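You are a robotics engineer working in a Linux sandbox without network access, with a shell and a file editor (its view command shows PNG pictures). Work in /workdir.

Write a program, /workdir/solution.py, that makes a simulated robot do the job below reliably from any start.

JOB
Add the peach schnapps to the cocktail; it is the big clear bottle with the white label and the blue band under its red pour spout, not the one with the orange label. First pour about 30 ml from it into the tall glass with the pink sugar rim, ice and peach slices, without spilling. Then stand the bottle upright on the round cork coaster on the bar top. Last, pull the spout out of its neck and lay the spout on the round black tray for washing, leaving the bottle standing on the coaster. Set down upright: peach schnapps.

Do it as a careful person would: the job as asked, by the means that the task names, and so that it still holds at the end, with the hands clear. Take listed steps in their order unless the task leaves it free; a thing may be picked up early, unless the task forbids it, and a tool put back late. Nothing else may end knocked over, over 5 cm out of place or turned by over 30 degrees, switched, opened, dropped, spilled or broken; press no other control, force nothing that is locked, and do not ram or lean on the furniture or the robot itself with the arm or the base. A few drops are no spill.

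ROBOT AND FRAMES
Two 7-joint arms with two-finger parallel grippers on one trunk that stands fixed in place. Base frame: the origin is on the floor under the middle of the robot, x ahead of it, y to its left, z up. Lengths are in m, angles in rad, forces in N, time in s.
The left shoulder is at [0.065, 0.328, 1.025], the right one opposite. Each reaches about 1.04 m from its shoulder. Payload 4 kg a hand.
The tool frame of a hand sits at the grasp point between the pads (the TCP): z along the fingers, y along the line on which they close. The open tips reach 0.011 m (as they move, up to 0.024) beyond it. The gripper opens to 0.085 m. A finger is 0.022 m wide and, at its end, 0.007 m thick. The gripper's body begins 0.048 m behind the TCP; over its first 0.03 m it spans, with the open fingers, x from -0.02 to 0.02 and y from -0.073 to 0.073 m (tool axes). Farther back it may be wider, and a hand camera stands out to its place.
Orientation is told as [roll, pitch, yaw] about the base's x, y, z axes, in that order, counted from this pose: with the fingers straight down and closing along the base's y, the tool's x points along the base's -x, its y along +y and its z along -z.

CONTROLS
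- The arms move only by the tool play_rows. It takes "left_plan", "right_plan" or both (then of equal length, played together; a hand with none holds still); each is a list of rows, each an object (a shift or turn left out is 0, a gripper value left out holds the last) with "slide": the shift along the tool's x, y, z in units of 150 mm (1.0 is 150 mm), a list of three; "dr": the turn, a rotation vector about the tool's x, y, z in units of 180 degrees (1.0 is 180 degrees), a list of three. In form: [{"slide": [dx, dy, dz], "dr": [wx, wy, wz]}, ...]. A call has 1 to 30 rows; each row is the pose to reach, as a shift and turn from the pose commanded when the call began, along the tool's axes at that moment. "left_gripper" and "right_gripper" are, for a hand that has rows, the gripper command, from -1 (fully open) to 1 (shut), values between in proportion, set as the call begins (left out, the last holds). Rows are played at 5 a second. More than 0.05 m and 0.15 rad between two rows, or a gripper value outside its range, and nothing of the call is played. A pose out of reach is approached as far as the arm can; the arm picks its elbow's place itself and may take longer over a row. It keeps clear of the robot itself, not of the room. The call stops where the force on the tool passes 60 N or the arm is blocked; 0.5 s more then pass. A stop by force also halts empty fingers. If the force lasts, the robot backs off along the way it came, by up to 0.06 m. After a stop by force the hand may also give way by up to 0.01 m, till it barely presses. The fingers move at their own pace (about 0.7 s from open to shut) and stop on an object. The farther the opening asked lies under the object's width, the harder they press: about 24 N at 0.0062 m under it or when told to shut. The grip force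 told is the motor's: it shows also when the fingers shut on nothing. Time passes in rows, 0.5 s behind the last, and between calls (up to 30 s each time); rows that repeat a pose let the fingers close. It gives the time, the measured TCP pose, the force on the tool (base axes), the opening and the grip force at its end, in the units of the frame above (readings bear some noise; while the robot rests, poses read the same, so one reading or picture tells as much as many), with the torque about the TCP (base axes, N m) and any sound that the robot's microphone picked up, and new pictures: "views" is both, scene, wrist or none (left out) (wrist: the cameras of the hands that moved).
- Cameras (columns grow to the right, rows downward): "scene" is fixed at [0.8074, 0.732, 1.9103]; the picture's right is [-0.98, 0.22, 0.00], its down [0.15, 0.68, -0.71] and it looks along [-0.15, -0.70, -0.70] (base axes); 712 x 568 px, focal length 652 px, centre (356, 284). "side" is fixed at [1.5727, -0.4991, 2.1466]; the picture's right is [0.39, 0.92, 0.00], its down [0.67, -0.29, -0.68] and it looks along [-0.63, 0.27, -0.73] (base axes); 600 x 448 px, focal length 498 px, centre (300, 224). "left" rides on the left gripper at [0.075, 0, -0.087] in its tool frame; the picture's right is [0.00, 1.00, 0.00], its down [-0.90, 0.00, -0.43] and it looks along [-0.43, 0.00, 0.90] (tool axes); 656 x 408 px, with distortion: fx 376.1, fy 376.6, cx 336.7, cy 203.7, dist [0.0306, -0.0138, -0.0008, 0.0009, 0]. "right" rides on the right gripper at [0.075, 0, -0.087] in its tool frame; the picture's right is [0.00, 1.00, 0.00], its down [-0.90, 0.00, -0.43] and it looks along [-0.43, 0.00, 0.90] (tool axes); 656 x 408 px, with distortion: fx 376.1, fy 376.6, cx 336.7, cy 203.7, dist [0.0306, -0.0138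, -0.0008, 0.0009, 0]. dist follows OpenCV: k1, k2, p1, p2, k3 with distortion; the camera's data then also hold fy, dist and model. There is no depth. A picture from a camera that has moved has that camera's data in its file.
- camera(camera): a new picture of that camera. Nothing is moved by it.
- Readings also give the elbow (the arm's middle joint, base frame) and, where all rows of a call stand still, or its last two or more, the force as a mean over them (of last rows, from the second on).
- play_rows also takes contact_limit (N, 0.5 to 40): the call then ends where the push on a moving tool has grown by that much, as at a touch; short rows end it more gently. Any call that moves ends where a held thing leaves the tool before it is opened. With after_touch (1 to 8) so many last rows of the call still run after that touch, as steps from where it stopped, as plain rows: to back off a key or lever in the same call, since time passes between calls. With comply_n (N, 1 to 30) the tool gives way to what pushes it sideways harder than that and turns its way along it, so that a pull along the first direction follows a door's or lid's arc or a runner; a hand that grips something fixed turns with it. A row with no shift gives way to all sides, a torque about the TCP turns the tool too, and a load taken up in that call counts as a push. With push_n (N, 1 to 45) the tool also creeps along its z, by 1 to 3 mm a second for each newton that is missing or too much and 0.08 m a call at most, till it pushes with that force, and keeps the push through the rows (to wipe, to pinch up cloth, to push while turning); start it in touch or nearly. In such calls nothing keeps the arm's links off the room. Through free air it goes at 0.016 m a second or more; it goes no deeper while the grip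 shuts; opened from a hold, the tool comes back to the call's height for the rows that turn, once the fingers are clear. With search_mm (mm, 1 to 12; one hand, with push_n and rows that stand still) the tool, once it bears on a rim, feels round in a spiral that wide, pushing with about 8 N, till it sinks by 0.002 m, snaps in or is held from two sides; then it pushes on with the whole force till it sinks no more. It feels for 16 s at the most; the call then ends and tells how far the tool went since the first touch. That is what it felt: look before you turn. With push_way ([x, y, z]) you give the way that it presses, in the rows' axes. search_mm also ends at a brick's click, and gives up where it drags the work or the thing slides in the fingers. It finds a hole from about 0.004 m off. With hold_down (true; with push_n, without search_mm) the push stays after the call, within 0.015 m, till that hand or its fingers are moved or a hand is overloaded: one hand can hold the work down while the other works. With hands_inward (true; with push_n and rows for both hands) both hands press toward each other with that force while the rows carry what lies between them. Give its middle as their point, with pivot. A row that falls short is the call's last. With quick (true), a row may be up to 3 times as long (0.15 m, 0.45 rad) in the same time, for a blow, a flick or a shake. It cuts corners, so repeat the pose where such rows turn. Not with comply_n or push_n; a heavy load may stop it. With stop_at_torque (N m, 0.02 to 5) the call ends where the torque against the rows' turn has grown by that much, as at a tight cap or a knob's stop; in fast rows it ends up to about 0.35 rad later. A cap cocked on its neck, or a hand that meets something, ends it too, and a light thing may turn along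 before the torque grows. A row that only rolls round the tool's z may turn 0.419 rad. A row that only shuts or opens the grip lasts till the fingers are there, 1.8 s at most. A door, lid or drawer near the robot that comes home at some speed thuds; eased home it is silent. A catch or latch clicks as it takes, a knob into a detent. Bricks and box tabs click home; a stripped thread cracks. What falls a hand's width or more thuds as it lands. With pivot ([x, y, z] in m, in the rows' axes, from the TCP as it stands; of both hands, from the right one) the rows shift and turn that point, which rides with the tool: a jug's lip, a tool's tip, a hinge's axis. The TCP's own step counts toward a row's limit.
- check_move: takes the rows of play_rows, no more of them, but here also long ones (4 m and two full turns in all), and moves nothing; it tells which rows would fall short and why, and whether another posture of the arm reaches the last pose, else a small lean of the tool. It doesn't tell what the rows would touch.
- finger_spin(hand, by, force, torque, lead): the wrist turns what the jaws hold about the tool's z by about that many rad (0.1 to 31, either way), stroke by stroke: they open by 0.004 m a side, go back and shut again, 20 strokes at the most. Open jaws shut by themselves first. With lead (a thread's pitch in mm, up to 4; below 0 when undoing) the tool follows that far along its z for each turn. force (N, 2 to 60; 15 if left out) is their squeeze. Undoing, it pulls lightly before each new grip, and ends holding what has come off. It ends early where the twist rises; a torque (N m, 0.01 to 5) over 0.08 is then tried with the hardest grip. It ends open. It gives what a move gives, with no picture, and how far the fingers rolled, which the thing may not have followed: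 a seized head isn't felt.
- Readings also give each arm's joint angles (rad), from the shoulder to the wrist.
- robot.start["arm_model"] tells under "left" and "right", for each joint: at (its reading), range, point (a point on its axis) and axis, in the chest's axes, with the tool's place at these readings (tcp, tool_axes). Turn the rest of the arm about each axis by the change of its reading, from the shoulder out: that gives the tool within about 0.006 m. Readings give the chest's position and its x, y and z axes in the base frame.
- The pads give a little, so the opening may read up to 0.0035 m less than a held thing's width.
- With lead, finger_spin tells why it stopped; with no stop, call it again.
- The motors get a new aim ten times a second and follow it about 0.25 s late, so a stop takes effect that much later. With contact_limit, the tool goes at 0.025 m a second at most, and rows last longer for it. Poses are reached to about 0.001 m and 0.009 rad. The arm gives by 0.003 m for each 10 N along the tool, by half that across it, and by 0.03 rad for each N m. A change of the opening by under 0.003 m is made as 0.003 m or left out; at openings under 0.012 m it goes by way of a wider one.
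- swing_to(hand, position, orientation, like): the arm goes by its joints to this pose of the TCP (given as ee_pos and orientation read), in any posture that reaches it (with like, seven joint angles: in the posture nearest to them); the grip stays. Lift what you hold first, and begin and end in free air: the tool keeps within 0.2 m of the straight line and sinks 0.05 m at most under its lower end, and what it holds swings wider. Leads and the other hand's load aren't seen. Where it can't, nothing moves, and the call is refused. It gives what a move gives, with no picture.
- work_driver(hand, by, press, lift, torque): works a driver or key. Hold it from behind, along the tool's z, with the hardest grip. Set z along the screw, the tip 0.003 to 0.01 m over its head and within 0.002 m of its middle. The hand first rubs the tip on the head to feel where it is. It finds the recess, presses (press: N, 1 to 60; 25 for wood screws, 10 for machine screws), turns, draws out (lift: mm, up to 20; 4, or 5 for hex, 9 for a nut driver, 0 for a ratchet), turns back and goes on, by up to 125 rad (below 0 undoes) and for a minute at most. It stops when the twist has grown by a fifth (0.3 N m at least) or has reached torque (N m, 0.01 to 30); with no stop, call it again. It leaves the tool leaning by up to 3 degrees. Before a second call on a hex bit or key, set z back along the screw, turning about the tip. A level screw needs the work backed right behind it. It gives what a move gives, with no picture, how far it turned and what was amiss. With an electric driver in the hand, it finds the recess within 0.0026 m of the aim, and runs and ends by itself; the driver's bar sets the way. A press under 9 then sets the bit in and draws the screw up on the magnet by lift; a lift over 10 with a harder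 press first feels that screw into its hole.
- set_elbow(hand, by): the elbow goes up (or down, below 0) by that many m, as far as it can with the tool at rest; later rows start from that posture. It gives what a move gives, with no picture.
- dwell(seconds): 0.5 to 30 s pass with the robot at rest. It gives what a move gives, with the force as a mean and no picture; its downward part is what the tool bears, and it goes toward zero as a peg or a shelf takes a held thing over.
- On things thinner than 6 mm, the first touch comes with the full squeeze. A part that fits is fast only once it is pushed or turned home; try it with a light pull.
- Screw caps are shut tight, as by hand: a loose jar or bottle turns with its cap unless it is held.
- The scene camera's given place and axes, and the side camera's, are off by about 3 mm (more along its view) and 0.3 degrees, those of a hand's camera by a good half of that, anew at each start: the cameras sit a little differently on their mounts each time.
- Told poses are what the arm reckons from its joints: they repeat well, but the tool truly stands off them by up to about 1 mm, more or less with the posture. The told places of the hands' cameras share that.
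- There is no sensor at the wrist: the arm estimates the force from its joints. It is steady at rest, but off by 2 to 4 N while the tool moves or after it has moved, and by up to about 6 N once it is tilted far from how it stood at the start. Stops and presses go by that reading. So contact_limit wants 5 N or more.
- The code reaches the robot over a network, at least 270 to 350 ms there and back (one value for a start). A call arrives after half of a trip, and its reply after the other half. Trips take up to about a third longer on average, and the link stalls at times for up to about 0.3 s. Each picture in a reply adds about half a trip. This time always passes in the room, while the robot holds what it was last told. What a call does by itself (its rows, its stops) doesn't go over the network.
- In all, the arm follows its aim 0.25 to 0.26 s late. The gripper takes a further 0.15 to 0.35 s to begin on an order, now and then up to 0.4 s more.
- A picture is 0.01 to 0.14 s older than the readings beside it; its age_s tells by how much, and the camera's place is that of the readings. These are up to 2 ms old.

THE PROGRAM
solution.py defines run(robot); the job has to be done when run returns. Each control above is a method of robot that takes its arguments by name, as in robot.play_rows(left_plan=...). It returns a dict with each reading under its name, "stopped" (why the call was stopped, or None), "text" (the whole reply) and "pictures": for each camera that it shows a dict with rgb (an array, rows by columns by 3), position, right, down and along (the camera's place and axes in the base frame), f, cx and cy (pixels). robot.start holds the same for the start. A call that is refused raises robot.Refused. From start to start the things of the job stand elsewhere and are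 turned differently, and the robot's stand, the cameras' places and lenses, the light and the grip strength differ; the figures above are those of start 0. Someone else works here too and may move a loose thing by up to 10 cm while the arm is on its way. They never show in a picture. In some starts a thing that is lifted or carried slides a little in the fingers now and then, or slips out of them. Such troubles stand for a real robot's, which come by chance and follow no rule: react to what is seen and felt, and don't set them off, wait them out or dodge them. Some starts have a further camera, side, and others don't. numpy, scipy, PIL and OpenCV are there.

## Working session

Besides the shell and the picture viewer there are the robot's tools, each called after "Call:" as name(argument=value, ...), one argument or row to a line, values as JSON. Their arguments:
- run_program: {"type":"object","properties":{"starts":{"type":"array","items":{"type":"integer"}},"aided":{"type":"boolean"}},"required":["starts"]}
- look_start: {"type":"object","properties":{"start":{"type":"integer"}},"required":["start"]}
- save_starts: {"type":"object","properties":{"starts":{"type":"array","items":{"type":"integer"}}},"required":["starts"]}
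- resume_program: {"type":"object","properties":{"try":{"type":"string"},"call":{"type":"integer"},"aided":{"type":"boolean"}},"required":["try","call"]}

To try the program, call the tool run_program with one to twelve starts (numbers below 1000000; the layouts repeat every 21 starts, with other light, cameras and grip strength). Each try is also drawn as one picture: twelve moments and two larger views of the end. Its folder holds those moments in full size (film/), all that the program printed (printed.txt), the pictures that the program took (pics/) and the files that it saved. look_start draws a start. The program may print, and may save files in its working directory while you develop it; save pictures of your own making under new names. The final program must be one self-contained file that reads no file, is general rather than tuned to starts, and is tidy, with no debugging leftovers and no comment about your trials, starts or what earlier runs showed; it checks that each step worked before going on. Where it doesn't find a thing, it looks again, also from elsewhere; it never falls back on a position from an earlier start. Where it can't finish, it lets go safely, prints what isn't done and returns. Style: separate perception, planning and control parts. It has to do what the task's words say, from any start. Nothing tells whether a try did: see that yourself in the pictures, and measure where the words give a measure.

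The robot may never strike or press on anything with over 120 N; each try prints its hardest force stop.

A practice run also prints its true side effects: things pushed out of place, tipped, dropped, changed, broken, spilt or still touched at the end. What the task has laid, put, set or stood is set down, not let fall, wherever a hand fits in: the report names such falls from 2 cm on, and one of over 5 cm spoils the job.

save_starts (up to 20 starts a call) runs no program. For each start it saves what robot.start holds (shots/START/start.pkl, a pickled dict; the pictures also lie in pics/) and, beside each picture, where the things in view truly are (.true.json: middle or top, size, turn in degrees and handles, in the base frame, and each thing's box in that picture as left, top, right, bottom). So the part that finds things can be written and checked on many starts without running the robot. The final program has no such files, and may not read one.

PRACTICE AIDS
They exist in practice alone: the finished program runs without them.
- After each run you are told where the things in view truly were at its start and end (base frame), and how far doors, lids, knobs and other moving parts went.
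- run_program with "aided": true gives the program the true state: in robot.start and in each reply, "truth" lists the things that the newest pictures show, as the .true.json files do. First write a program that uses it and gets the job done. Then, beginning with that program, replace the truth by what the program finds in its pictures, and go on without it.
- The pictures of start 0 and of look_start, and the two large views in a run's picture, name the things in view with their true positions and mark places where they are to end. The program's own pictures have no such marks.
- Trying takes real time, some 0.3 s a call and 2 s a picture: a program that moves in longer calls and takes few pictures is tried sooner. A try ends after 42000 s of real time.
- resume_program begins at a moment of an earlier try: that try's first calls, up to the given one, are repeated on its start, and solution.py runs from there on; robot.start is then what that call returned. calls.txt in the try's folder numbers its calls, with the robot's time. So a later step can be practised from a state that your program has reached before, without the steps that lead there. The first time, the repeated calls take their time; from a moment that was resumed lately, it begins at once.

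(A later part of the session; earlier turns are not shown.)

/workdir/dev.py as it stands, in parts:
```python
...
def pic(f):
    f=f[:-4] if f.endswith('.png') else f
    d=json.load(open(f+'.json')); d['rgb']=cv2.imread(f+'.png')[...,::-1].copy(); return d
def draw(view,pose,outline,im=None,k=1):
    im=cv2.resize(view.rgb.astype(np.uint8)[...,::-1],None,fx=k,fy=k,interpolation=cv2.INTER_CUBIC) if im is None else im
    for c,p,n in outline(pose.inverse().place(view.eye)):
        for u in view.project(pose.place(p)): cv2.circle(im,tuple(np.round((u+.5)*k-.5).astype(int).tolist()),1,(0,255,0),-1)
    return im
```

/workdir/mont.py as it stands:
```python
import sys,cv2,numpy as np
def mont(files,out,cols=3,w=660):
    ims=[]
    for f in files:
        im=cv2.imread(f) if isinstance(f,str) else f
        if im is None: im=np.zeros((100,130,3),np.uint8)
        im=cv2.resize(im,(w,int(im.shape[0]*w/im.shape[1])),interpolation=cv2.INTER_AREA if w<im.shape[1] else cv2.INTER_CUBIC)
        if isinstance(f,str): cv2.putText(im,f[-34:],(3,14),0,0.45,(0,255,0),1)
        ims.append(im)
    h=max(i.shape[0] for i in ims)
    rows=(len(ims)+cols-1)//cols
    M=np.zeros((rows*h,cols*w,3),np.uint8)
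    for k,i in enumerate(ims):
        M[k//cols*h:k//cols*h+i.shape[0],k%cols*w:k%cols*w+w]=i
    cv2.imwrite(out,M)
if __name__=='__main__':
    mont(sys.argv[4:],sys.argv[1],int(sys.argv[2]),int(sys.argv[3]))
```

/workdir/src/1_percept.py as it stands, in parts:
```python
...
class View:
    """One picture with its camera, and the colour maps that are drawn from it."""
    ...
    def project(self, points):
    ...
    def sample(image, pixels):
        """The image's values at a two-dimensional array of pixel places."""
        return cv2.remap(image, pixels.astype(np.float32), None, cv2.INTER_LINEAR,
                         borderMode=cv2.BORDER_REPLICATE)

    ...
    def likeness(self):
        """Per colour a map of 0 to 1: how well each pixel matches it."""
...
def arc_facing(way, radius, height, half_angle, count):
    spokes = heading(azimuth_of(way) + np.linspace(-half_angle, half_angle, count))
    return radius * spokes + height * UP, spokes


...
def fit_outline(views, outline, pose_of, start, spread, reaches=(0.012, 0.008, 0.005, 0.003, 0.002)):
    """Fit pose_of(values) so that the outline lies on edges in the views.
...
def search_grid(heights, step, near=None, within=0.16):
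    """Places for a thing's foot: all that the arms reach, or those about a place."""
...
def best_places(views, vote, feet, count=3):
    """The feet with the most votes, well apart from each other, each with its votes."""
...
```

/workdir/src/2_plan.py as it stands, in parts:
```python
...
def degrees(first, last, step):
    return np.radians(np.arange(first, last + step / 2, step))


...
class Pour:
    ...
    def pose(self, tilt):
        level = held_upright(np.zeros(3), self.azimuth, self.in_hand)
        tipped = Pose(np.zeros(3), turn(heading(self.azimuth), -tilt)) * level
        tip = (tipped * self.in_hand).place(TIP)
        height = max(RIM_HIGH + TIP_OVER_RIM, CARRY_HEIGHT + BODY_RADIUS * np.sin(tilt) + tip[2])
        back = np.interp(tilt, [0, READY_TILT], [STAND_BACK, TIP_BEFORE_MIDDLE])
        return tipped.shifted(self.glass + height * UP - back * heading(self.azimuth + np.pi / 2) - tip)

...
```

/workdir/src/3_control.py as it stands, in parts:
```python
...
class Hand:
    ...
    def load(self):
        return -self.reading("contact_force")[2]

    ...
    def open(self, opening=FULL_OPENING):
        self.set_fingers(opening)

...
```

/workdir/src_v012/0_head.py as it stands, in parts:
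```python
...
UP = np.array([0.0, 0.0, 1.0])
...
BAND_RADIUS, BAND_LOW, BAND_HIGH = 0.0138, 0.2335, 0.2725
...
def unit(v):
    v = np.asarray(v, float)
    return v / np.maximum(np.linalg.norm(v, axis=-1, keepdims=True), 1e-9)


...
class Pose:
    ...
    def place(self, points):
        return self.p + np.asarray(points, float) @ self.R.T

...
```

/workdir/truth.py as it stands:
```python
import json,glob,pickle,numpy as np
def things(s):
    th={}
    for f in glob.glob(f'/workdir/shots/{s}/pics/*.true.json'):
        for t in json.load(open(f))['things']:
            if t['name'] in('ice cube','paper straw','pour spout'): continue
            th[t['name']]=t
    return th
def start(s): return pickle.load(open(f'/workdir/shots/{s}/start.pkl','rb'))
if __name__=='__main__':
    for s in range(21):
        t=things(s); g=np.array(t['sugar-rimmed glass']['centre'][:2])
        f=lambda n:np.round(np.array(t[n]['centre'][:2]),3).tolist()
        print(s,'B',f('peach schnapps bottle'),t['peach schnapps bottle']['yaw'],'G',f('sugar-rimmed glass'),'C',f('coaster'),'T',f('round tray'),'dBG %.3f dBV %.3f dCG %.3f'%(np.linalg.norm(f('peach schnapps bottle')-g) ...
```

```bash
cd /workdir && cat src/4_job.py; cat dev_tail.py; cat fk.sh
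```

```text
# =============================================================================
# The job
# =============================================================================

# Where each hand's camera first looks from and at, and the arm's posture there (elbow out).
LOOKOUTS = {"left": ([0.40, 0.25, 1.52], [0.62, -0.12, 1.10], [-1.6, 0.55, -2.2, 1.43, -0.3, 1.05, 0.75]),
            "right": ([0.40, -0.38, 1.53], [0.64, -0.02, 1.10], [-1.7, 0.55, -2.0, 1.22, -0.45, 1.4, 0.9])}
ELBOW_HEIGHT = 1.3
MOST_SETBACKS, MOST_STEPS, MOST_POURS = 8, 12, 2
WATCH_AZIMUTH = {"left": np.radians(-35), "right": np.radians(55)}


class Job:
    def __init__(self, robot):
        self.link = Link(robot)
        self.left, self.right = Hand(self.link, "left"), Hand(self.link, "right")
        self.contents = Contents()
        self.bar = None             # height of the bar top
        self.bottle = None          # its pose where it last stood
        self.in_hand = None         # its pose in the left tool's frame while it is held
        self.other_bottle = None
        self.places = {}            # feet of the glass, the coaster and the tray
        self.pour = None            # the pour while the bottle is tipped
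        self.poured, self.pours = 0.0, 0    # ml, and how often
        self.spout = "in bottle"    # then "in hand", "loose" or "on tray"
        self.spout_place = None

    # ----- looking -----------------------------------------------------------

    def posts(self):
        """What stands in the way, the schnapps bottle apart."""
        posts = glass_posts(self.places[GLASS]) if GLASS in self.places else []
        return posts + (bottle_posts(self.other_bottle) if self.other_bottle is not None else [])

    def bottle_now(self):
        return self.left.pose * self.in_hand if self.in_hand else self.bottle

    def other_arm_posts(self, hand):
        other = self.right if hand is self.left else self.left
        return ball_posts(other.arm.balls(other.joints))

    def planner(self, hand, more_posts=(), alone=False):
        """A planner for the hand; alone: the other arm will make way."""
        load = placed_balls(self.in_hand, BOTTLE_BALLS) if hand is self.left and self.in_hand else NO_BALLS
        posts = self.posts() + ([] if alone else self.other_arm_posts(hand)) + list(more_posts)
        return Planner(hand.arm, hand.joints, posts, self.bar, load)

    def rise(self, hand):
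        """Bring the hand to the travelling height; straight up if no way is better."""
        if hand.pose.p[2] > self.bar + TRAVEL_HEIGHT - 0.06:
            return
        ways = ways_up(hand.pose, self.bar)
        try:
            route = self.planner(hand, [axis_post(self.bottle_now().p)]).route(ways)
        except Setback:
            route = ways.routes[0]
        hand.move(*route)

    def enter(self, hand, ways, more_posts=()):
        """Bring the hand, in a fitting posture, to the beginning of the best way; gives that route."""
        self.rise(hand)
        hand.swing(*self.planner(hand, more_posts).entry(ways))
        route = self.planner(hand, more_posts).route(ways)
        hand.move(route[0])
        return route

    def watch(self, hand, target, swerve=0.0, distance=0.38, more_posts=()):
        """Bring the hand's camera to where it sees the target."""
        self.rise(hand)
        posts = bottle_posts(self.bottle_now().p) + list(more_posts)
        hiding = self.posts() + self.other_arm_posts(hand)
        ways = ways_to_watch(target, self.bar, WATCH_AZIMUTH[hand.side] + swerve, distance, hiding)
        try:
            route = self.planner(hand, posts).route(ways)
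        except Setback:
            route = self.enter(hand, ways, posts)
        hand.move(*route, step=0.045)

    def search(self, name, find, views, hand, around):
        """Find a thing in the views; failing that, with the fixed cameras, then from other sides."""
        found = find(views)
        if found is None:
            views = views + self.link.views(*self.link.fixed_cameras)
            found = find(views)
        for swerve in (-0.6, 0.4, 0.0):
            if found is None and hand is not None:
                self.watch(hand, around, swerve, 0.5)
                found = find(self.link.views(hand.side))
        if found is None:
            raise Setback(f"the {name} is not to be seen")
        return found

    def refind(self, thing, views, hand):
        """Update the place of the glass, coaster or tray; gives how far it is from where it was."""
        before = self.places[thing]
        self.places[thing] = self.search(thing.name, lambda v: find_round(thing, v, self.bar, before),
                                         views, hand, before + 0.1 * UP)
        return level_distance(before, self.places[thing])

    def refind_bottle(self, views, track=track_bottle):
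        """Update the pose of the standing bottle; gives how far it is from where it was."""
        before = self.bottle
        track = track if self.spout == "in bottle" else track_band
        self.bottle = self.search("schnapps bottle", lambda v: track(v, before), views,
                                  self.right, before.place(0.25 * UP))
        return level_distance(before.p, self.bottle.p)

    def refind_in_hand(self, views):
        outline = bottle_outline if self.spout == "in bottle" else band_outline
        self.in_hand = self.search("held bottle", lambda v: fit_held_bottle(v, self.left.pose, self.in_hand, outline),
                                   views, self.right, self.bottle_now().place(0.25 * UP))

    def survey(self):
        """Raise both hands over the bar top and find everything."""
        for hand in (self.right, self.left):
            eye, target, posture = map(np.array, LOOKOUTS[hand.side])
            start = hand.pose
            raised = Pose(np.r_[start.p[:2], eye[2] - 0.1], turn((0, 1, 0), -0.8) @ start.R)
            hand.travel([start.shifted(0.13 * UP), raised], 0.045)
            hand.swing(looking_pose(eye, target), posture)
        views = self.link.views("left", "right", *self.link.fixed_cameras[:1])
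        for shift in ([0, -0.25, 0], [0, 0.25, 0], [0.25, 0, 0], None):
            self.bottle = find_bottle(views)
            if self.bottle or shift is None:
                break
            for hand in (self.right, self.left):
                eye, target, _ = map(np.array, LOOKOUTS[hand.side])
                hand.move(looking_pose(eye, target + shift))
            views = self.link.views("left", "right", *self.link.fixed_cameras)
        if self.bottle is None:
            raise Setback("the schnapps bottle is not to be seen")
        self.bar = self.bottle.p[2]
        self.other_bottle = find_other_bottle(views, self.bar)
        for thing in (GLASS, COASTER, TRAY):
            self.places[thing] = self.search(thing.name, lambda v: find_round(thing, v, self.bar), views,
                                             self.right, np.array([0.7, 0.0, self.bar]))

    # ----- taking the bottle ---------------------------------------------------

    def reach_neck(self):
        """Bring the open left hand about the bottle's neck, looking again on the way."""
        for _ in range(4):
            self.rise(self.left)
            self.watch(self.right, self.bottle.place(0.25 * UP))
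            self.left.move(self.enter(self.left, ways_to_bottle(self.bottle.p, self.bar), [axis_post(self.bottle.p)])[1])
            for gap in (0.05, 0.0, None):
                views = self.link.views("left", "right")
                glass = find_round(GLASS, views, self.bar, self.places[GLASS])
                glass_moved = glass is not None and level_distance(glass, self.places[GLASS]) > 0.02
                if glass_moved:
                    self.places[GLASS] = glass
                if self.refind_bottle(views) > 0.018 or glass_moved:
                    break
                if gap is None:
                    return
                self.left.move(neck_pose(self.bottle.p, self.left.azimuth).backed(gap), step=0.02, within=0.0015)
        raise Setback("the bottle is not where it was at each new look")

    def turn_bottle(self, any_yaw):
        """Turn the bottle by its neck till its spout points to the left of the hand."""
        for _ in range(10):
            begin, end = plan_stroke(self.planner(self.left), self.bottle, any_yaw)
            self.left.move(neck_pose(self.bottle.p, begin), step=0.02, within=0.001)
            if begin == end:
                return
            if not self.left.grasp(2 * BAND_RADIUS + 0.001):
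                raise Setback("the fingers did not close on the bottle's neck")
            self.left.move(neck_pose(self.bottle.p, end), step_turn=0.08)
            self.left.open()
            if self.refind_bottle(self.link.views("left", "right")) > 0.018:
                raise Setback("the bottle has left the open fingers")
        raise Setback("the bottle does not turn with the fingers")

    def about_bottle(self):
        """Whether the left hand's fingers stand to both sides of the bottle."""
        return level_distance(self.left.pose.p, self.bottle.p) < 0.02 and self.left.pose.p[2] < self.bottle.p[2] + TIP[2]

    def hold_bottle(self, any_yaw):
        """Take the standing bottle by its body, unless it is in the hand."""
        if self.in_hand:
            return
        if not self.about_bottle():
            self.reach_neck()
            self.left.keep_elbow_up(ELBOW_HEIGHT)
            self.turn_bottle(any_yaw)
        if self.left.touch(body_pose(self.bottle.p, self.left.azimuth), 10):
            raise Setback("the fingers met something on their way down the bottle")
        if not self.left.grasp(2 * BODY_RADIUS):
            raise Setback("the fingers did not close on the bottle's body")
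        held = self.left.pose.inverse() * self.bottle
        self.in_hand = Pose(held.p * [1, 0, 1], held.R)

    def lift_bottle(self):
        """Have the bottle upright at the carrying height; take it anew if it has slid far in the fingers."""
        for _ in range(4):
            if abs(self.in_hand.inverse().p[2] - BODY_GRIP) > 0.02:
                self.stand_here()
                self.hold_bottle(any_yaw=True)
            foot = np.r_[self.bottle_now().p[:2], self.bar + CARRY_HEIGHT]
            self.left.move(held_upright(foot, self.left.azimuth, self.in_hand), step=0.008)
            self.refind_in_hand(self.link.views("right"))
            if not self.hangs_low():
                return
        raise Setback("the bottle does not rise with the hand")

    def hangs_low(self):
        return self.bottle_now().p[2] < self.bar + CARRY_HEIGHT - 0.006

    def carry(self, route):
        """Carry the bottle along the route in short legs; tells whether it got there without slipping down."""
        for goal in route:
            for pose in self.left.pose.path_to(goal, 0.06, 0.3):
                load = self.left.load
                self.left.keep_elbow_up(ELBOW_HEIGHT)
                self.left.move(pose, step=0.02, step_turn=0.1, within=0.012)
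                if self.left.load < load - 4.5:
                    self.refind_in_hand(self.link.views("right"))
                    if self.hangs_low():
                        self.lift_bottle()
                        return False
        return True

    # ----- pouring -------------------------------------------------------------

    def glass_stays(self):
        """Look at the held bottle and the glass; tells whether the glass stands where it stood."""
        views = self.link.views("right")
        self.refind_in_hand(views)
        return self.refind(GLASS, views, self.right) < 0.02

    def aim(self):
        """Bring the spout over the glass, the bottle tipped to just short of pouring."""
        for _ in range(6):
            pour, route = plan_pour(self.planner(self.left, alone=True), self.left.pose, self.places[GLASS], self.in_hand)
            between = (pour.glass + self.bottle_now().p + pour.pose(0.0).p) / 3
            self.watch(self.right, np.r_[between[:2], self.bar + 0.24], 0.25, 0.42, pour.posts())
            if self.refind(GLASS, self.link.views("right"), self.right) > 0.02:
                continue
            if not self.carry(route) or not self.glass_stays():
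                continue
            if self.hangs_low():
                self.lift_bottle()
            self.pour = Pour(self.places[GLASS], pour.azimuth, self.in_hand)
            self.left.move(self.pour.pose(0.0), *self.pour.poses(0.0, READY_TILT))
            if self.glass_stays():
                self.pour = Pour(self.places[GLASS], pour.azimuth, self.in_hand)
                self.left.move(self.pour.pose(READY_TILT), within=0.002)
                return
            self.straighten()
        raise Setback("the glass or the held bottle is elsewhere at each new look")

    def straighten(self):
        """Bring a tipped bottle back upright along the way of the pour."""
        if self.pour:
            tilt = np.arccos(np.clip(self.bottle_now().R[2, 2], -1, 1))
            self.left.move(*Pour(self.pour.glass, self.pour.azimuth, self.in_hand).poses(tilt, 0.0))
            self.pour = None

    def calm_view(self):
        """The holding hand's view of the bottle once the liquid has come to rest."""
        self.link.call("dwell", seconds=1.0)
        return self.link.views("left")[0]

    def level_after(self, in_hand, label):
        """The level, or None, read against the label as it was seen with the bottle so held."""
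        view = self.calm_view()
        bottle = track_label(view, self.left.pose * in_hand, label)
        return bottle and find_level(view, bottle)

    def pour_dose(self):
        """Pour what is missing in one timed tilt, and see that the level has sunk."""
        self.hold_bottle(any_yaw=False)
        self.lift_bottle()
        view, in_hand = self.calm_view(), self.in_hand
        label = label_print(view, self.bottle_now())
        before = find_level(view, self.bottle_now()) or find_level(self.calm_view(), self.bottle_now())
        volume = self.contents.volume(before or MIDDLING_LEVEL)
        self.aim()
        earlier, self.poured, self.pours = self.poured, DOSE, self.pours + 1
        stopped = self.left.play([self.pour.pose(tilt) for tilt in self.contents.tilts_for(volume, DOSE - earlier)])
        self.straighten()
        self.refind_in_hand(self.link.views("right"))
        after = self.level_after(in_hand, label)
        if before is None or after is None:
            print("The level in the bottle could not be read; the dose is by time alone.")
            return
        sunk = max(volume - self.contents.volume(after), 0.0)
        print(f"The level has sunk by about {sunk:.0f} ml.")
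        if stopped or sunk < 0.4 * (DOSE - earlier):
            self.poured = earlier + sunk

    # ----- standing the bottle down ----------------------------------------------

    def stand_on(self, seat):
        """Lower the held bottle till it stands on the seat, and open the hand."""
        above = held_upright(seat + 0.012 * UP, self.left.azimuth, self.in_hand)
        self.left.move(above, step=0.01, within=0.0015)
        if not self.left.touch(above.shifted(-0.03 * UP), 6):
            raise Setback("the bottle did not meet what it should stand on")
        standing = self.bottle_now()
        self.bottle, self.in_hand = upright(np.r_[standing.p[:2], seat[2]], azimuth_of(standing.R[:, 0])), None
        self.left.open()
        self.refind_bottle(self.link.views("right"), track_band)

    def stand_here(self):
        """Stand the held bottle down where it is: wholly on the coaster, or clear of its edge."""
        coaster = self.places[COASTER]
        away = np.r_[self.bottle_now().p[:2], self.bar] - coaster
        if np.linalg.norm(away) < 0.013:
            self.stand_on(coaster + COASTER_HEIGHT * UP)
        else:
            self.stand_on(coaster + unit(away) * max(np.linalg.norm(away), COASTER_RADIUS + BODY_RADIUS + 0.006))

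    def stand_on_coaster(self):
        self.hold_bottle(any_yaw=True)
        if self.hangs_low():
            self.lift_bottle()
        for _ in range(6):
            foot = self.places[COASTER] + CARRY_HEIGHT * UP
            if not self.carry(self.planner(self.left).route(ways_to_coaster(self.left.pose, foot, self.in_hand))[:2]):
                continue
            self.watch(self.right, foot + 0.12 * UP, distance=0.5)
            views = self.link.views("right")
            self.refind_in_hand(views)
            if self.refind(COASTER, views, self.right) < 0.02:
                break
            if self.hangs_low():
                self.lift_bottle()
        else:
            raise Setback("the coaster or the held bottle is elsewhere at each new look")
        self.stand_on(self.places[COASTER] + COASTER_HEIGHT * UP)
        self.refind(COASTER, self.link.views("right"), self.right)
        if not self.on_coaster():
            raise Setback("the bottle does not stand on the middle of the coaster")

    def on_coaster(self):
        return self.in_hand is None and level_distance(self.bottle.p, self.places[COASTER]) < 0.013

    # ----- the spout -------------------------------------------------------------

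    def pull_spout(self):
        """The left hand holds the bottle on the coaster while the right hand draws the spout out."""
        self.hold_bottle(any_yaw=True)
        _, before, grip = self.enter(self.right, ways_to_spout(self.bottle, self.bar, self.right.arm.shoulder))
        self.right.move(before)
        views = self.link.views("right")
        if shows_band(views[0], self.bottle_now()) and not shows_spout(views[0], self.bottle_now()):
            self.spout, self.spout_place = "loose", self.bottle.p
            self.leave_bottle()
            return
        self.refind_in_hand(views)
        grip = grip.shifted(self.bottle_now().place(COLLAR_GRIP * UP) - self.bottle.place(COLLAR_GRIP * UP))
        self.right.move(grip, step=0.02, within=0.001)
        if not self.right.grasp(2 * COLLAR_RADIUS, 0.004):
            raise Setback("the fingers did not close on the spout's collar")
        hanging = self.right.pose.inverse() * self.bottle_now()
        self.right.travel([grip.shifted(0.04 * UP)], 0.003)
        if self.right.pose.p[2] < grip.p[2] + 0.03 or shows_band(self.link.views("right")[0], self.right.pose * hanging):
            self.right.touch(grip, 10)
            raise Setback("the spout did not come out")
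        self.spout = "in hand"
        self.right.move(grip.shifted(0.08 * UP), step=0.015)
        self.leave_bottle()

    def leave_bottle(self):
        """Let go of the standing bottle, and draw the hand back."""
        self.in_hand = None
        self.left.open()
        self.left.move(self.left.pose.backed(0.08), step=0.02)

    def lay_spout(self):
        standing = bottle_posts(self.bottle.p)
        for _ in range(4):
            tray = self.places[TRAY]
            top, above, down = self.enter(self.right, ways_to_tray(tray, self.right.arm.shoulder), standing)
            self.watch(self.left, tray, distance=0.7, more_posts=ball_posts(placed_balls(above, HAND_BALLS)))
            if self.refind(TRAY, self.link.views("left"), self.left) > 0.02:
                continue
            self.right.move(above, step=0.025)
            if self.refind(TRAY, self.link.views("left"), self.left) < 0.02:
                break
            self.right.move(top)
        else:
            raise Setback("the tray is not where it was at each new look")
        self.right.move(down.shifted(0.03 * UP), step=0.015)
        if not self.right.touch(down.shifted(-0.02 * UP), 5):
            raise Setback("the spout did not meet the tray")
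        self.spout, self.spout_place = "loose", self.right.pose.p
        self.right.open(0.06)
        self.right.move(above, step=0.015)
        self.right.move(top)

    def look_for_spout(self, views):
        """Find the loose spout; it is done with if it lies on the tray."""
        near = np.r_[self.spout_place[:2], self.bar]
        lying = self.search("loose spout", lambda v: find_lying_spout(v, self.bar, near, 0.35), views, self.right, near)
        self.spout_place = lying.p
        if level_distance(lying.p, self.places[TRAY]) < TRAY_RADIUS - 0.025:
            self.spout = "on tray"
        return lying

    def fetch_spout(self):
        """See where the loose spout lies, and pick it up unless that is the tray."""
        lying = self.look_for_spout(self.link.views("right", "left"))
        if self.spout == "on tray":
            return
        self.watch(self.right, lying.p)
        lying = self.look_for_spout(self.link.views("right"))
        _, above, down = self.enter(self.right, ways_to_lying_spout(lying, self.bar), bottle_posts(self.bottle.p))
        self.right.open(0.06)
        self.right.move(above)
        moved = self.look_for_spout(self.link.views("right")).p - lying.p
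        if np.linalg.norm(moved) > 0.03:
            raise Setback("the loose spout is not where it was")
        self.right.move(above.shifted(moved), down.shifted(moved + 0.015 * UP), step=0.015)
        self.right.touch(down.shifted(moved), 8)
        if not self.right.grasp(0.024, 0.011):
            raise Setback("the fingers did not close on the lying spout")
        self.spout = "in hand"
        self.right.move(above.shifted(moved), step=0.015)

    # ----- order of work, and what to do after a setback ---------------------------

    def undone(self):
        """The parts of the job that are still to do, in their order, each with its step."""
        parts = [("pouring the schnapps", self.pour_dose, self.poured > DOSE - 5),
                 ("standing the bottle on the coaster", self.stand_on_coaster, self.on_coaster()),
                 ("pulling the spout", self.pull_spout, self.spout != "in bottle"),
                 ("laying the spout on the tray", self.lay_spout if self.spout == "in hand" else self.fetch_spout,
                  self.spout == "on tray")]
        return [(name, step) for name, step, done in parts if not done]

    def review(self):
        """With the hands clear, see where the bottle and the coaster stand now."""
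        self.rise(self.left)
        self.watch(self.right, self.bottle.place(0.14 * UP), distance=0.5)
        views = self.link.views("right")
        self.refind_bottle(views)
        self.refind(COASTER, views, self.right)

    def work(self):
        """Do what is undone, till a last look finds nothing more or a step meets with a setback."""
        for _ in range(MOST_STEPS):
            if not self.undone():
                self.review()
            if not self.undone() or (self.pours >= MOST_POURS and self.undone()[0][1] == self.pour_dose):
                return
            self.undone()[0][1]()

    def recover(self):
        """Stand the bottle down, free the hands of all but a pulled spout, and raise them."""
        if self.spout == "in hand" and self.right.held_width is None:
            self.spout, self.spout_place = "loose", self.right.pose.p
        if self.spout != "in hand":
            self.right.open()
            self.rise(self.right)
        if self.in_hand and self.left.held_width:
            self.straighten()
            if self.bottle_now().p[2] > self.bar + COASTER_HEIGHT + 0.004:
                self.stand_here()
        if self.in_hand:
            standing = self.bottle_now()
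            self.bottle = upright(np.r_[standing.p[:2], self.bar], azimuth_of(standing.R[:, 0]))
        self.in_hand = self.pour = None
        self.left.open()
        if self.about_bottle():
            self.leave_bottle()
        self.rise(self.left)
        self.rise(self.right)

    def give_up(self):
        """Leave nothing in the hands: a pulled spout is laid down below the hand."""
        self.recover()
        if self.spout == "in hand":
            down = tool_pose(np.r_[self.right.pose.p[:2], self.bar], self.right.azimuth, 0.7)
            self.right.move(over(down, self.bar))
            self.right.touch(down, 5)
            self.right.open()
            self.rise(self.right)


def attempt(action):
    """Carry the action out; tells whether it went without a setback, and prints one."""
    try:
        action()
    except Setback as setback:
        print(f"Setback: {setback}.")
        return False
    return True


def run(robot):
    job = Job(robot)
    if not attempt(job.survey):
        print("Not done: any of the job.")
        return
    for _ in range(MOST_SETBACKS):
        if attempt(job.work):
            break
        attempt(job.recover)
    if job.undone():
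        attempt(job.give_up)
        print("Not done: " + "; ".join(name for name, _ in job.undone()) + ".")
    else:
        print("Done: the schnapps is poured, the bottle stands on the coaster, the spout lies on the tray.")


# ---- development logging (not part of the final program)
import pickle as _pk
_LOG = []
_N = [0]
def _log(*a):
    with open("log.txt", "a") as f:
        f.write(" ".join(str(np.round(x, 4).tolist()) if isinstance(x, (np.ndarray, float)) else str(x) for x in a) + "\n")
_call = Link.call
def _logged(self, control, **kw):
    _N[0] += 1
    try:
        r = _call(self, control, **kw)
    except Setback as e:
        _log(_N[0], control, "REFUSED", e); raise
    s = self.readings
    h = "left" if "left_plan" in kw else "right" if "right_plan" in kw else kw.get("hand", kw.get("camera", "left"))
    h = h if h in ("left", "right") else "left"
    if control == "camera":
        _log(_N[0], "cam", kw["camera"])
    else:
        _log(_N[0], control[:5], h[0], len(kw.get(h + "_plan", [])), "t", s["t"], s[h + "_ee_pos"], "q", np.round(s[h + "_joint angles"], 2).tolist(), "e", s[h + "_elbow"][2], "F", s[h + "_contact_force"], "o", s[h + "_opening"], s[h + "_grip_force"], (r.get("stopped") or "")[:150], np.round(kw["like"], 2).tolist() if "like" in kw else "", "SOUND " + r["text"][-200:] if "sound" in r.get("text", "").lower() or "thud" in r.get("text", "") else "")
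    return r
Link.call = _logged
def _wrap(name, show):
    f = globals()[name]
    def g(*a, **k):
        r = f(*a, **k); _log("  >", name, *([None] if r is None else show(r, a)))
        _LOG.append((_N[0], name, [(x.p, x.R) if isinstance(x, Pose) else x if isinstance(x, (np.ndarray, float)) else None for x in a], (r.p, r.R) if isinstance(r, Pose) else r))
        _pk.dump(_LOG, open("log.pkl", "wb"))
        return r
    globals()[name] = g
_yaw = lambda p: round(float(np.degrees(azimuth_of(p.R[:, 0]))))
_wrap("find_bottle", lambda r, a: (r.p, _yaw(r)))
_wrap("track_bottle", lambda r, a: (r.p, _yaw(r)))
_wrap("find_round", lambda r, a: (a[0].name, r))
_wrap("find_other_bottle", lambda r, a: (r,))
_wrap("fit_held_bottle", lambda r, a: (r.p, "axis", r.R[:, 2], "spout", r.R[:, 0]))
_wrap("shows_band", lambda r, a: (r,))
_wrap("find_level", lambda r, a: (r,))
_wrap("plan_stroke", lambda r, a: (np.degrees(r),))
_wrap("track_band", lambda r, a: (r.p,))
_wrap("shows_spout", lambda r, a: (r,))
_wrap("track_label", lambda r, a: (r.p - a[1].p,))
_wrap("find_lying_spout", lambda r, a: (r.p, _yaw(r)))
export OMP_NUM_THREADS=1; j=$1; o=${2:-0}
python3 fake.py $j $(seq $o $((o+10))) > tmp/f1 2>&1 & python3 fake.py $j $(seq $((o+11)) $((o+20))) > tmp/f2 2>&1; wait; cat tmp/f1 tmp/f2
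```

```bash
cd /workdir && cat dev.py | head -60; ls runs | tail -30; ls runs/013_start52 runs/013_start52/pics | head -80; tail -12 runs/013_start52/log.txt
```

```text
import sys,time,json,glob
src=''.join(open(f).read() for f in sorted(glob.glob('/workdir/src/[0-9]*.py')))
exec(src)
from truth import things,start
from mont import mont
np.set_printoptions(precision=3,suppress=True,linewidth=200)
def pic(f):
    f=f[:-4] if f.endswith('.png') else f
    d=json.load(open(f+'.json')); d['rgb']=cv2.imread(f+'.png')[...,::-1].copy(); return d
def draw(view,pose,outline,im=None,k=1):
    im=cv2.resize(view.rgb.astype(np.uint8)[...,::-1],None,fx=k,fy=k,interpolation=cv2.INTER_CUBIC) if im is None else im
    for c,p,n in outline(pose.inverse().place(view.eye)):
        for u in view.project(pose.place(p)): cv2.circle(im,tuple(np.round((u+.5)*k-.5).astype(int).tolist()),1,(0,255,0),-1)
    return im
011_start0
011_start1
011_start11
011_start15
011_start2
011_start20
011_start4
011_start9
012_start42
012_start43
012_start44
012_start45
012_start46
012_start47
012_start48
012_start49
012_start50
012_start51
013_start52
013_start53
013_start54
013_start55
013_start56
013_start57
013_start58
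013_start59
013_start60
013_start61
013_start62
013_start69
runs/013_start52:
calls.txt
film
film.png
log.pkl
log.txt
pics
printed.txt
solution.py

runs/013_start52/pics:
000_left.json
000_left.png
000_right.json
000_right.png
000_scene.json
000_scene.png
000_side.json
000_side.png
010_left.json
010_left.png
011_right.json
011_right.png
012_scene.json
012_scene.png
018_left.json
018_left.png
019_right.json
019_right.png
022_left.json
022_left.png
023_right.json
023_right.png
025_left.json
025_left.png
026_right.json
026_right.png
033_left.json
033_left.png
034_right.json
034_right.png
042_right.json
042_right.png
045_left.json
045_left.png
047_right.json
047_right.png
053_right.json
053_right.png
056_right.json
056_right.png
061_right.json
061_right.png
064_left.json
064_left.png
072_right.json
072_right.png
078_right.json
078_right.png
079_right.json
079_right.png
087_right.json
087_right.png
093_right.json
093_right.png
104_left.json
104_left.png
107_left.json
107_left.png
115_right.json
115_right.png
116_left.json
116_left.png
118_left.json
118_left.png
119_scene.json
119_scene.png
120_side.json
120_side.png
90 play_ r 5 t 177.7 [0.8814, -0.0483, 1.0479] q [0.35, 0.91, 0.13, 0.73, -0.25, 0.71, 0.21] e 1.2828 F [1.3, 1.7, 1.5] o 0.0603 0.2   
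91 play_ r 12 t 181.1 [0.7095, -0.1188, 1.405] q [0.3, 0.23, 0.07, 1.06, -0.25, 0.68, 0.24] e 1.4351 F [1.2, 0.3, 2.4] o 0.0603 0.1   
92 cam right
93 cam left
  > find_lying_spout [0.9256, -0.0261, 0.9561] -164
94 play_ l 9 t 184.7 [0.2968, 0.0895, 1.4109] q [-1.02, -0.7, -0.32, 1.22, 2.16, -1.81, -2.73] e 1.344 F [1.9, 0.0, -0.6] o 0.0853 0.1   
95 cam left
  > track_band None
96 cam scene
97 cam side
  > track_band [0.4748, 0.026, 0.9511]
  > find_round coaster [0.4714, 0.0206, 0.9451]
```

```bash
cd /workdir; cat fake.py | head -120
```

```text
"""kinematic stand-in for the robot, to test planning on all layouts"""
exec(open('dev.py').read())
class Fake:
    class Refused(Exception): pass
    def __init__(s,n,jit=0,seed=0):
        st=start(n); s.start=st; s.st={k:v for k,v in st.items() if k!='pictures'}; t=things(n); rg=np.random.default_rng(seed)
        ch=Pose(np.array(st['chest position']),np.array(st['chest axes']).T)
        s.A={h:Arm(st['arm_model'][h],ch) for h in('left','right')}; s.q={h:np.array(st[h+'_joint angles']) for h in s.A}
        g=lambda n:np.r_[t[n]['centre'][:2],0.945]
        s.pl={'glass':g('sugar-rimmed glass'),'coaster':g('coaster'),'tray':g('round tray')}; s.V=g('peach vodka bottle'); G=s.pl['glass'].copy()
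        s.B=upright(g('peach schnapps bottle'),np.radians(t['peach schnapps bottle']['yaw'])); s.held=None; s.t=0; s.log=[]
        if jit:
            k=['B','glass','coaster','tray'][seed%4]
            while True:
                d=heading(rg.uniform(0,7))*rg.uniform(.05,.1); p=(s.B.p if k=='B' else s.pl[k])+d
                rad={'B':.04,'glass':.04,'coaster':.05,'tray':.175}; oth=[(s.B.p,.04,'B'),(s.V,.04,'V')]+[(v,rad[m],m) for m,v in s.pl.items()]
                if all(level_distance(p,o)>r+rad[k]+.01 for o,r,m in oth if m!=k) and p[0]>.38: break
            if k=='B': s.B=s.B.shifted(d)
            else: s.pl[k]=p
        s.clutter=[[*(G[:2]+o),r,.945,h] for o,r,h in(((.186,.247),.04,1.17),((.171,-.343),.028,1.175),((.261,-.263),.033,1.05),((.091,.422),.094,1.07))]
        s.worst={}; s.sync()
    def pose(s,h): p,a,R=s.A[h].chain(s.q[h]); return Pose(p[7],R)
    def sync(s):
        for h in s.A:
            P=s.pose(h); s.st[h+'_ee_pos']=P.p; s.st[h+'_joint angles']=s.q[h]; s.st[h+'_elbow']=s.A[h].chain(s.q[h])[0][3]
            with warnings.catch_warnings():
                warnings.simplefilter('ignore'); s.st[h+'_orientation']=Rotation.from_matrix(P.R@TOOL_DOWN).as_euler('xyz')
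        if s.held: s.B=s.pose('left')*s.held
        return dict(s.st)
    def note(s,h):
        b=s.A[h].balls(s.q[h]); o='left' if h=='right' else 'right'
        for k,v in (('clut',clearance(b,s.clutter)),('GV',clearance(b,glass_posts(s.pl['glass'])+bottle_posts(s.V))),('arm',clearance(b,ball_posts(s.A[o].balls(s.q[o])))),('elb'+h[0],s.A[h].chain(s.q[h])[0][3,2]-1.08),('ease'+h[0],s.A[h].ease(s.q[h]))):
            if s.stage!='surv' and v<s.worst.get(k,(9,))[0]: s.worst[k]=(round(float(v),3),s.stage)
    def play_rows(s,**kw):
        h='left' if 'left_plan' in kw else 'right'; P=s.pose(h); rows=kw[h+'_plan']; assert 1<=len(rows)<=30; last=P; stop=None
        for r in rows:
            T=P*Pose(np.array(r['slide'])*.15,Rotation.from_rotvec(np.array(r['dr'])*np.pi).as_matrix())
            assert np.linalg.norm(T.p-last.p)<=.05 and np.linalg.norm(last.turn_to(T))<=.15,'row'; last=T
            s.q[h]=s.A[h].solve(s.q[h][None],T.p[None],T.R[None],6)[0][0]; s.t+=.2; s.note(h); s.sync()
            if 'contact_limit' in kw and ((h=='left' and s.held and s.B.p[2]<.951) or (h=='right' and T.p[2]<.975)): stop='touch'; break
        g=kw.get(h+'_gripper'); s.t+=.8
        if g is not None:
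            w=(1-g)/2*.085
            if h=='left':
                s.held=None
                if g>.9: s.held=s.pose(h).inverse()*s.B; w=.029 if s.pose(h).p[2]>1.15 else .0764; s.log.append('%s%d'%('n' if w<.05 else 'b',np.degrees(azimuth_of(s.pose(h).R[:,2]))))
            elif g>.9: w=.03; s.log.append('F%d'%s.A[h].lifting_strength(s.q[h]))
            elif g>-.9: s.log.append('pitch%d'%np.degrees(np.arcsin(-s.pose(h).R[2,2])))
            s.st[h+'_opening']=w
        return dict(s.sync(),stopped=stop)
    def swing_to(s,hand,position,orientation,like):
        R=Rotation.from_euler('xyz',orientation).as_matrix()@TOOL_DOWN; q,m=s.A[hand].solve(np.array([like]),np.array([position]),R[None],40)
        assert m<.003; s.q[hand]=q[0]; s.t+=10; return dict(s.sync(),stopped=None)
    def set_elbow(s,hand,by):
        A=s.A[hand]; P=s.pose(hand); z=lambda q:A.chain(q)[0][3,2]; goal=z(s.q[hand])+by
        for _ in range(100):
            q=s.q[hand]; n=np.linalg.svd(A.jacobian(*A.chain(q)[:2]))[2][-1]; n=n*np.sign(z(q+.01*n)-z(q))*np.sign(by)
            q2=A.solve((q+.05*n)[None],P.p[None],P.R[None])[0][0]
            if (z(q2)-z(q))*np.sign(by)<2e-4 or (z(q)-goal)*by>0: break
            s.q[hand]=q2
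        s.t+=2; return dict(s.sync(),stopped=None)
    def camera(s,camera): s.t+=.4; return {'pictures':{camera:None}}
    def dwell(s,seconds): return s.sync()
View=lambda p:None
find_bottle=lambda *a,**k:F.B
track_bottle=lambda *a,**k:F.B
find_round=lambda t,*a,**k:F.pl[t.name]
find_other_bottle=lambda *a:F.V
fit_held_bottle=lambda v,tool,ih,o:F.held
shows_band=lambda *a:False
find_level=lambda *a:0.13
_pp=plan_pour
def plan_pour(*a):
    r=_pp(*a); F.log.append('p%d'%np.degrees(r[0].azimuth)); return r
track_band=lambda *a:F.B
shows_spout=lambda *a:True
label_print=lambda *a:None
track_label=lambda *a:F.B
find_lying_spout=lambda v,f,near,w:upright(near)
_n=[0]
def find_level(*a):
    _n[0]+=1; return 0.13 if _n[0]%2 else 0.122
Job.refind_bottle.__defaults__=(track_bottle,)
_print=print
def play(n,jit):
    global F
    F=Fake(n%21,jit,n); job=Job(F); _n[0]=0
    try:
        F.stage='surv'; job.survey()
        while job.undone():
            step=job.undone()[0][1]; F.stage=step.__name__[:4]; step()
        F.stage='revi'; job.review()
    except Setback as e: return f'FAIL {F.stage} {e}'
    return 'ok'
if __name__=='__main__':
  jit=int(sys.argv[1])
  for n in (map(int,sys.argv[2:]) if sys.argv[2:] else range(21)):
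    t0=time.time(); res=play(n,jit)
    print(n,res,' '.join(F.log),{k:v for k,v in F.worst.items() if v[0]<(.012 if k[:4]=='ease' else .025)},'T%d cpu%d'%(F.t,time.time()-t0),flush=True)
```

```bash
cd /workdir && cat > t10.py <<'E'
exec(open('dev.py').read())
import pickle,sys,os
ims=[]
for run in sorted(glob.glob('runs/013_start*')):
    L=pickle.load(open(run+'/log.pkl','rb'))
    e=[x for x in L if x[1] in('track_band',)]
    if not e: continue
    f=sorted(glob.glob(run+'/pics/*left.png'))[-1]
    B=Pose(*e[-1][2][1]); v=View(pic(f))
    feet=[B.p]+[foot for foot,_ in best_places([v],band_vote,search_grid(B.p[2],0.004,B.p),2)]
    fits=[fit_outline([v],band_outline,upright,ft,[.01,.01,.001]) for ft in feet]
    c=B.place(.25*UP); d=v.eye-c
    print(run[-7:],f[-12:],'dist %.2f dip %d'%(np.linalg.norm(d),np.degrees(np.arcsin(unit(d)[2]))),[(np.round(x.support,2),np.round(x.pose.p-B.p,3)) for x in fits])
    k=4; im=draw(v,fits[0].pose,band_outline,k=k); u=(v.project(c)*k).astype(int)
    im=cv2.copyMakeBorder(im,150,150,150,150,0); ims.append(im[u[1]:u[1]+300,u[0]:u[0]+300])
ims=[i for i in ims if i.shape==(300,300,3)]
while len(ims)%4: ims.append(0*ims[0])
cv2.imwrite('tmp/o.png',np.vstack([np.hstack(ims[i:i+4]) for i in range(0,len(ims),4)]))
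E
python3 t10.py
```

```text
start52 118_left.png dist 0.39 dip 56 [(array([0.18]), array([-0.002,  0.002, -0.   ])), (array([0.17]), array([-0.005, -0.004,  0.   ]))]
start53 117_left.png dist 0.39 dip 56 [(array([0.41]), array([ 0.002,  0.001, -0.   ])), (array([0.41]), array([0.001, 0.002, 0.   ]))]
start54 108_left.png dist 0.37 dip 48 [(array([0.13]), array([-0.   ,  0.001, -0.   ])), (array([0.]), array([0.014, 0.01 , 0.   ]))]
start55 042_left.png dist 0.11 dip 42 [(array([0.05]), array([0.004, 0.001, 0.   ])), (array([0.14]), array([ 0.005, -0.015,  0.   ])), (array([0.03]), array([ 0.04 , -0.026, -0.   ]))]
start56 107_left.png dist 0.39 dip 56 [(array([0.16]), array([-0.003,  0.001, -0.   ])), (array([0.14]), array([-0.005, -0.001,  0.   ]))]
start57 111_left.png dist 0.39 dip 56 [(array([0.16]), array([-0.   ,  0.001, -0.   ])), (array([0.12]), array([-0.001,  0.002,  0.   ]))]
start58 108_left.png dist 0.39 dip 56 [(array([0.08]), array([-0.002,  0.002, -0.   ])), (array([0.08]), array([-0.005,  0.   ,  0.   ]))]
start59 115_left.png dist 0.35 dip 52 [(array([0.]), array([0., 0., 0.]))]
start60 108_left.png dist 0.39 dip 56 [(array([0.44]), array([-0.001,  0.002, -0.   ])), (array([0.44]), array([-0.001,  0.002,  0.   ]))]
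start61 126_left.png dist 0.36 dip 50 [(array([0.]), array([0., 0., 0.]))]
start62 111_left.png dist 0.39 dip 56 [(array([0.15]), array([-0.004,  0.003, -0.   ])), (array([0.15]), array([-0.003,  0.006,  0.   ]))]
start69 126_left.png dist 0.39 dip 56 [(array([0.63]), array([-0.001,  0.003, -0.   ])), (array([0.63]), array([-0.002,  0.003,  0.   ]))]
```

View /workdir/tmp/o.png

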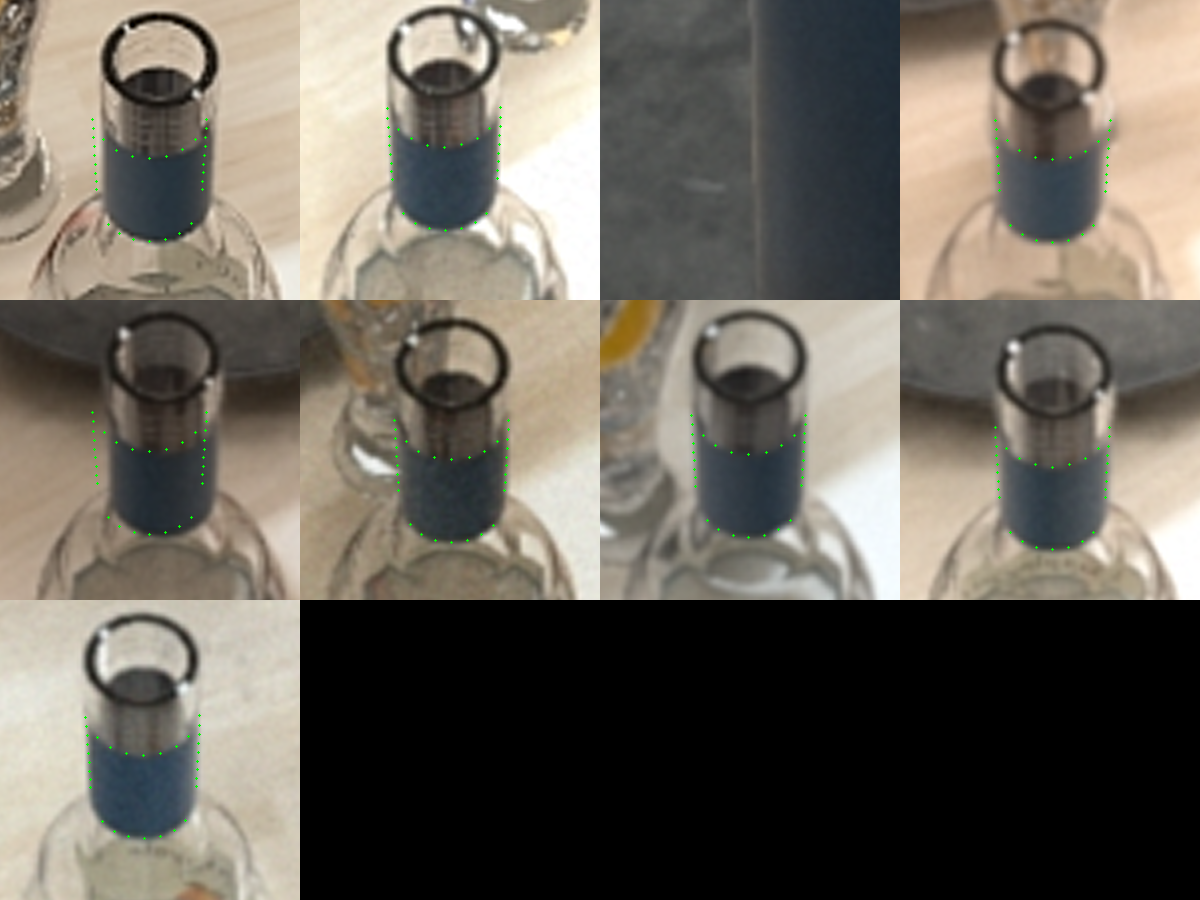

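```bash
cd /workdir && cat > t11.py <<'E'
exec(open('dev.py').read())
import pickle,sys,os
for run in sorted(glob.glob('runs/013_start*')):
    L=pickle.load(open(run+'/log.pkl','rb'))
    e=[x for x in L if x[1] in('track_band',)]
    if not e: continue
    f=sorted(glob.glob(run+'/pics/*left.png'))[-1]
    B=Pose(*e[-1][2][1]); v=View(pic(f))
    pts,_=arc_facing(v.eye-B.p,BAND_RADIUS,0.252,1.2,5)
    px=v.project(B.p+pts)
    rgb=v.sample(cv2.GaussianBlur(v.rgb,(0,0),1.2),px[None])[0]
    print(run[-2:],np.round(rgb).astype(int).tolist(),v.sample(v.likeness['blue'],px[None])[0].round(2), np.percentile(v.rgb.reshape(-1,3),90,axis=0))
E
python3 t11.py
```

```text
52 [[161, 150, 137], [69, 74, 78], [47, 57, 65], [45, 54, 61], [81, 80, 79]] [0.   0.02 1.   0.96 0.  ] [210. 194. 172.]
53 [[87, 94, 98], [56, 70, 81], [50, 63, 74], [74, 80, 86], [227, 221, 208]] [0.03 1.   1.   0.19 0.  ] [253. 247. 225.]
54 [[105, 100, 100], [58, 68, 80], [42, 49, 56], [67, 66, 64], [66, 63, 61]] [0.   1.   0.88 0.   0.  ] [220. 199. 178.]
55 [[80, 82, 80], [84, 85, 83], [85, 84, 82], [37, 45, 53], [30, 40, 49]] [0. 0. 0. 1. 1.] [193. 185. 170.]
56 [[125, 115, 109], [78, 83, 89], [54, 67, 76], [72, 78, 85], [170, 152, 138]] [0.   0.04 1.   0.19 0.  ] [247. 219. 190.]
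57 [[151, 134, 116], [64, 64, 66], [35, 43, 49], [46, 50, 54], [63, 65, 67]] [0.   0.   1.   0.14 0.  ] [195. 174. 153.]
58 [[101, 101, 93], [57, 63, 65], [44, 51, 56], [45, 51, 55], [102, 96, 88]] [0.   0.03 0.61 0.34 0.  ] [196. 178. 152.]
59 [[70, 70, 69], [70, 70, 69], [70, 70, 69], [70, 70, 69], [70, 70, 69]] [0. 0. 0. 0. 0.] [215. 201. 181.]
60 [[101, 103, 105], [60, 68, 76], [43, 53, 62], [53, 63, 72], [139, 137, 132]] [0.   0.68 1.   0.97 0.  ] [202. 194. 180.]
61 [[25, 27, 27], [25, 27, 27], [25, 27, 27], [25, 27, 27], [25, 27, 27]] [0. 0. 0. 0. 0.] [234. 230. 217.]
62 [[129, 123, 116], [68, 76, 83], [49, 61, 68], [75, 82, 87], [123, 121, 118]] [0.   0.44 0.98 0.1  0.  ] [253. 242. 217.]
69 [[66, 79, 90], [47, 66, 81], [49, 69, 85], [83, 94, 104], [196, 191, 179]] [1.   1.   1.   0.65 0.  ] [225. 221. 206.]
```

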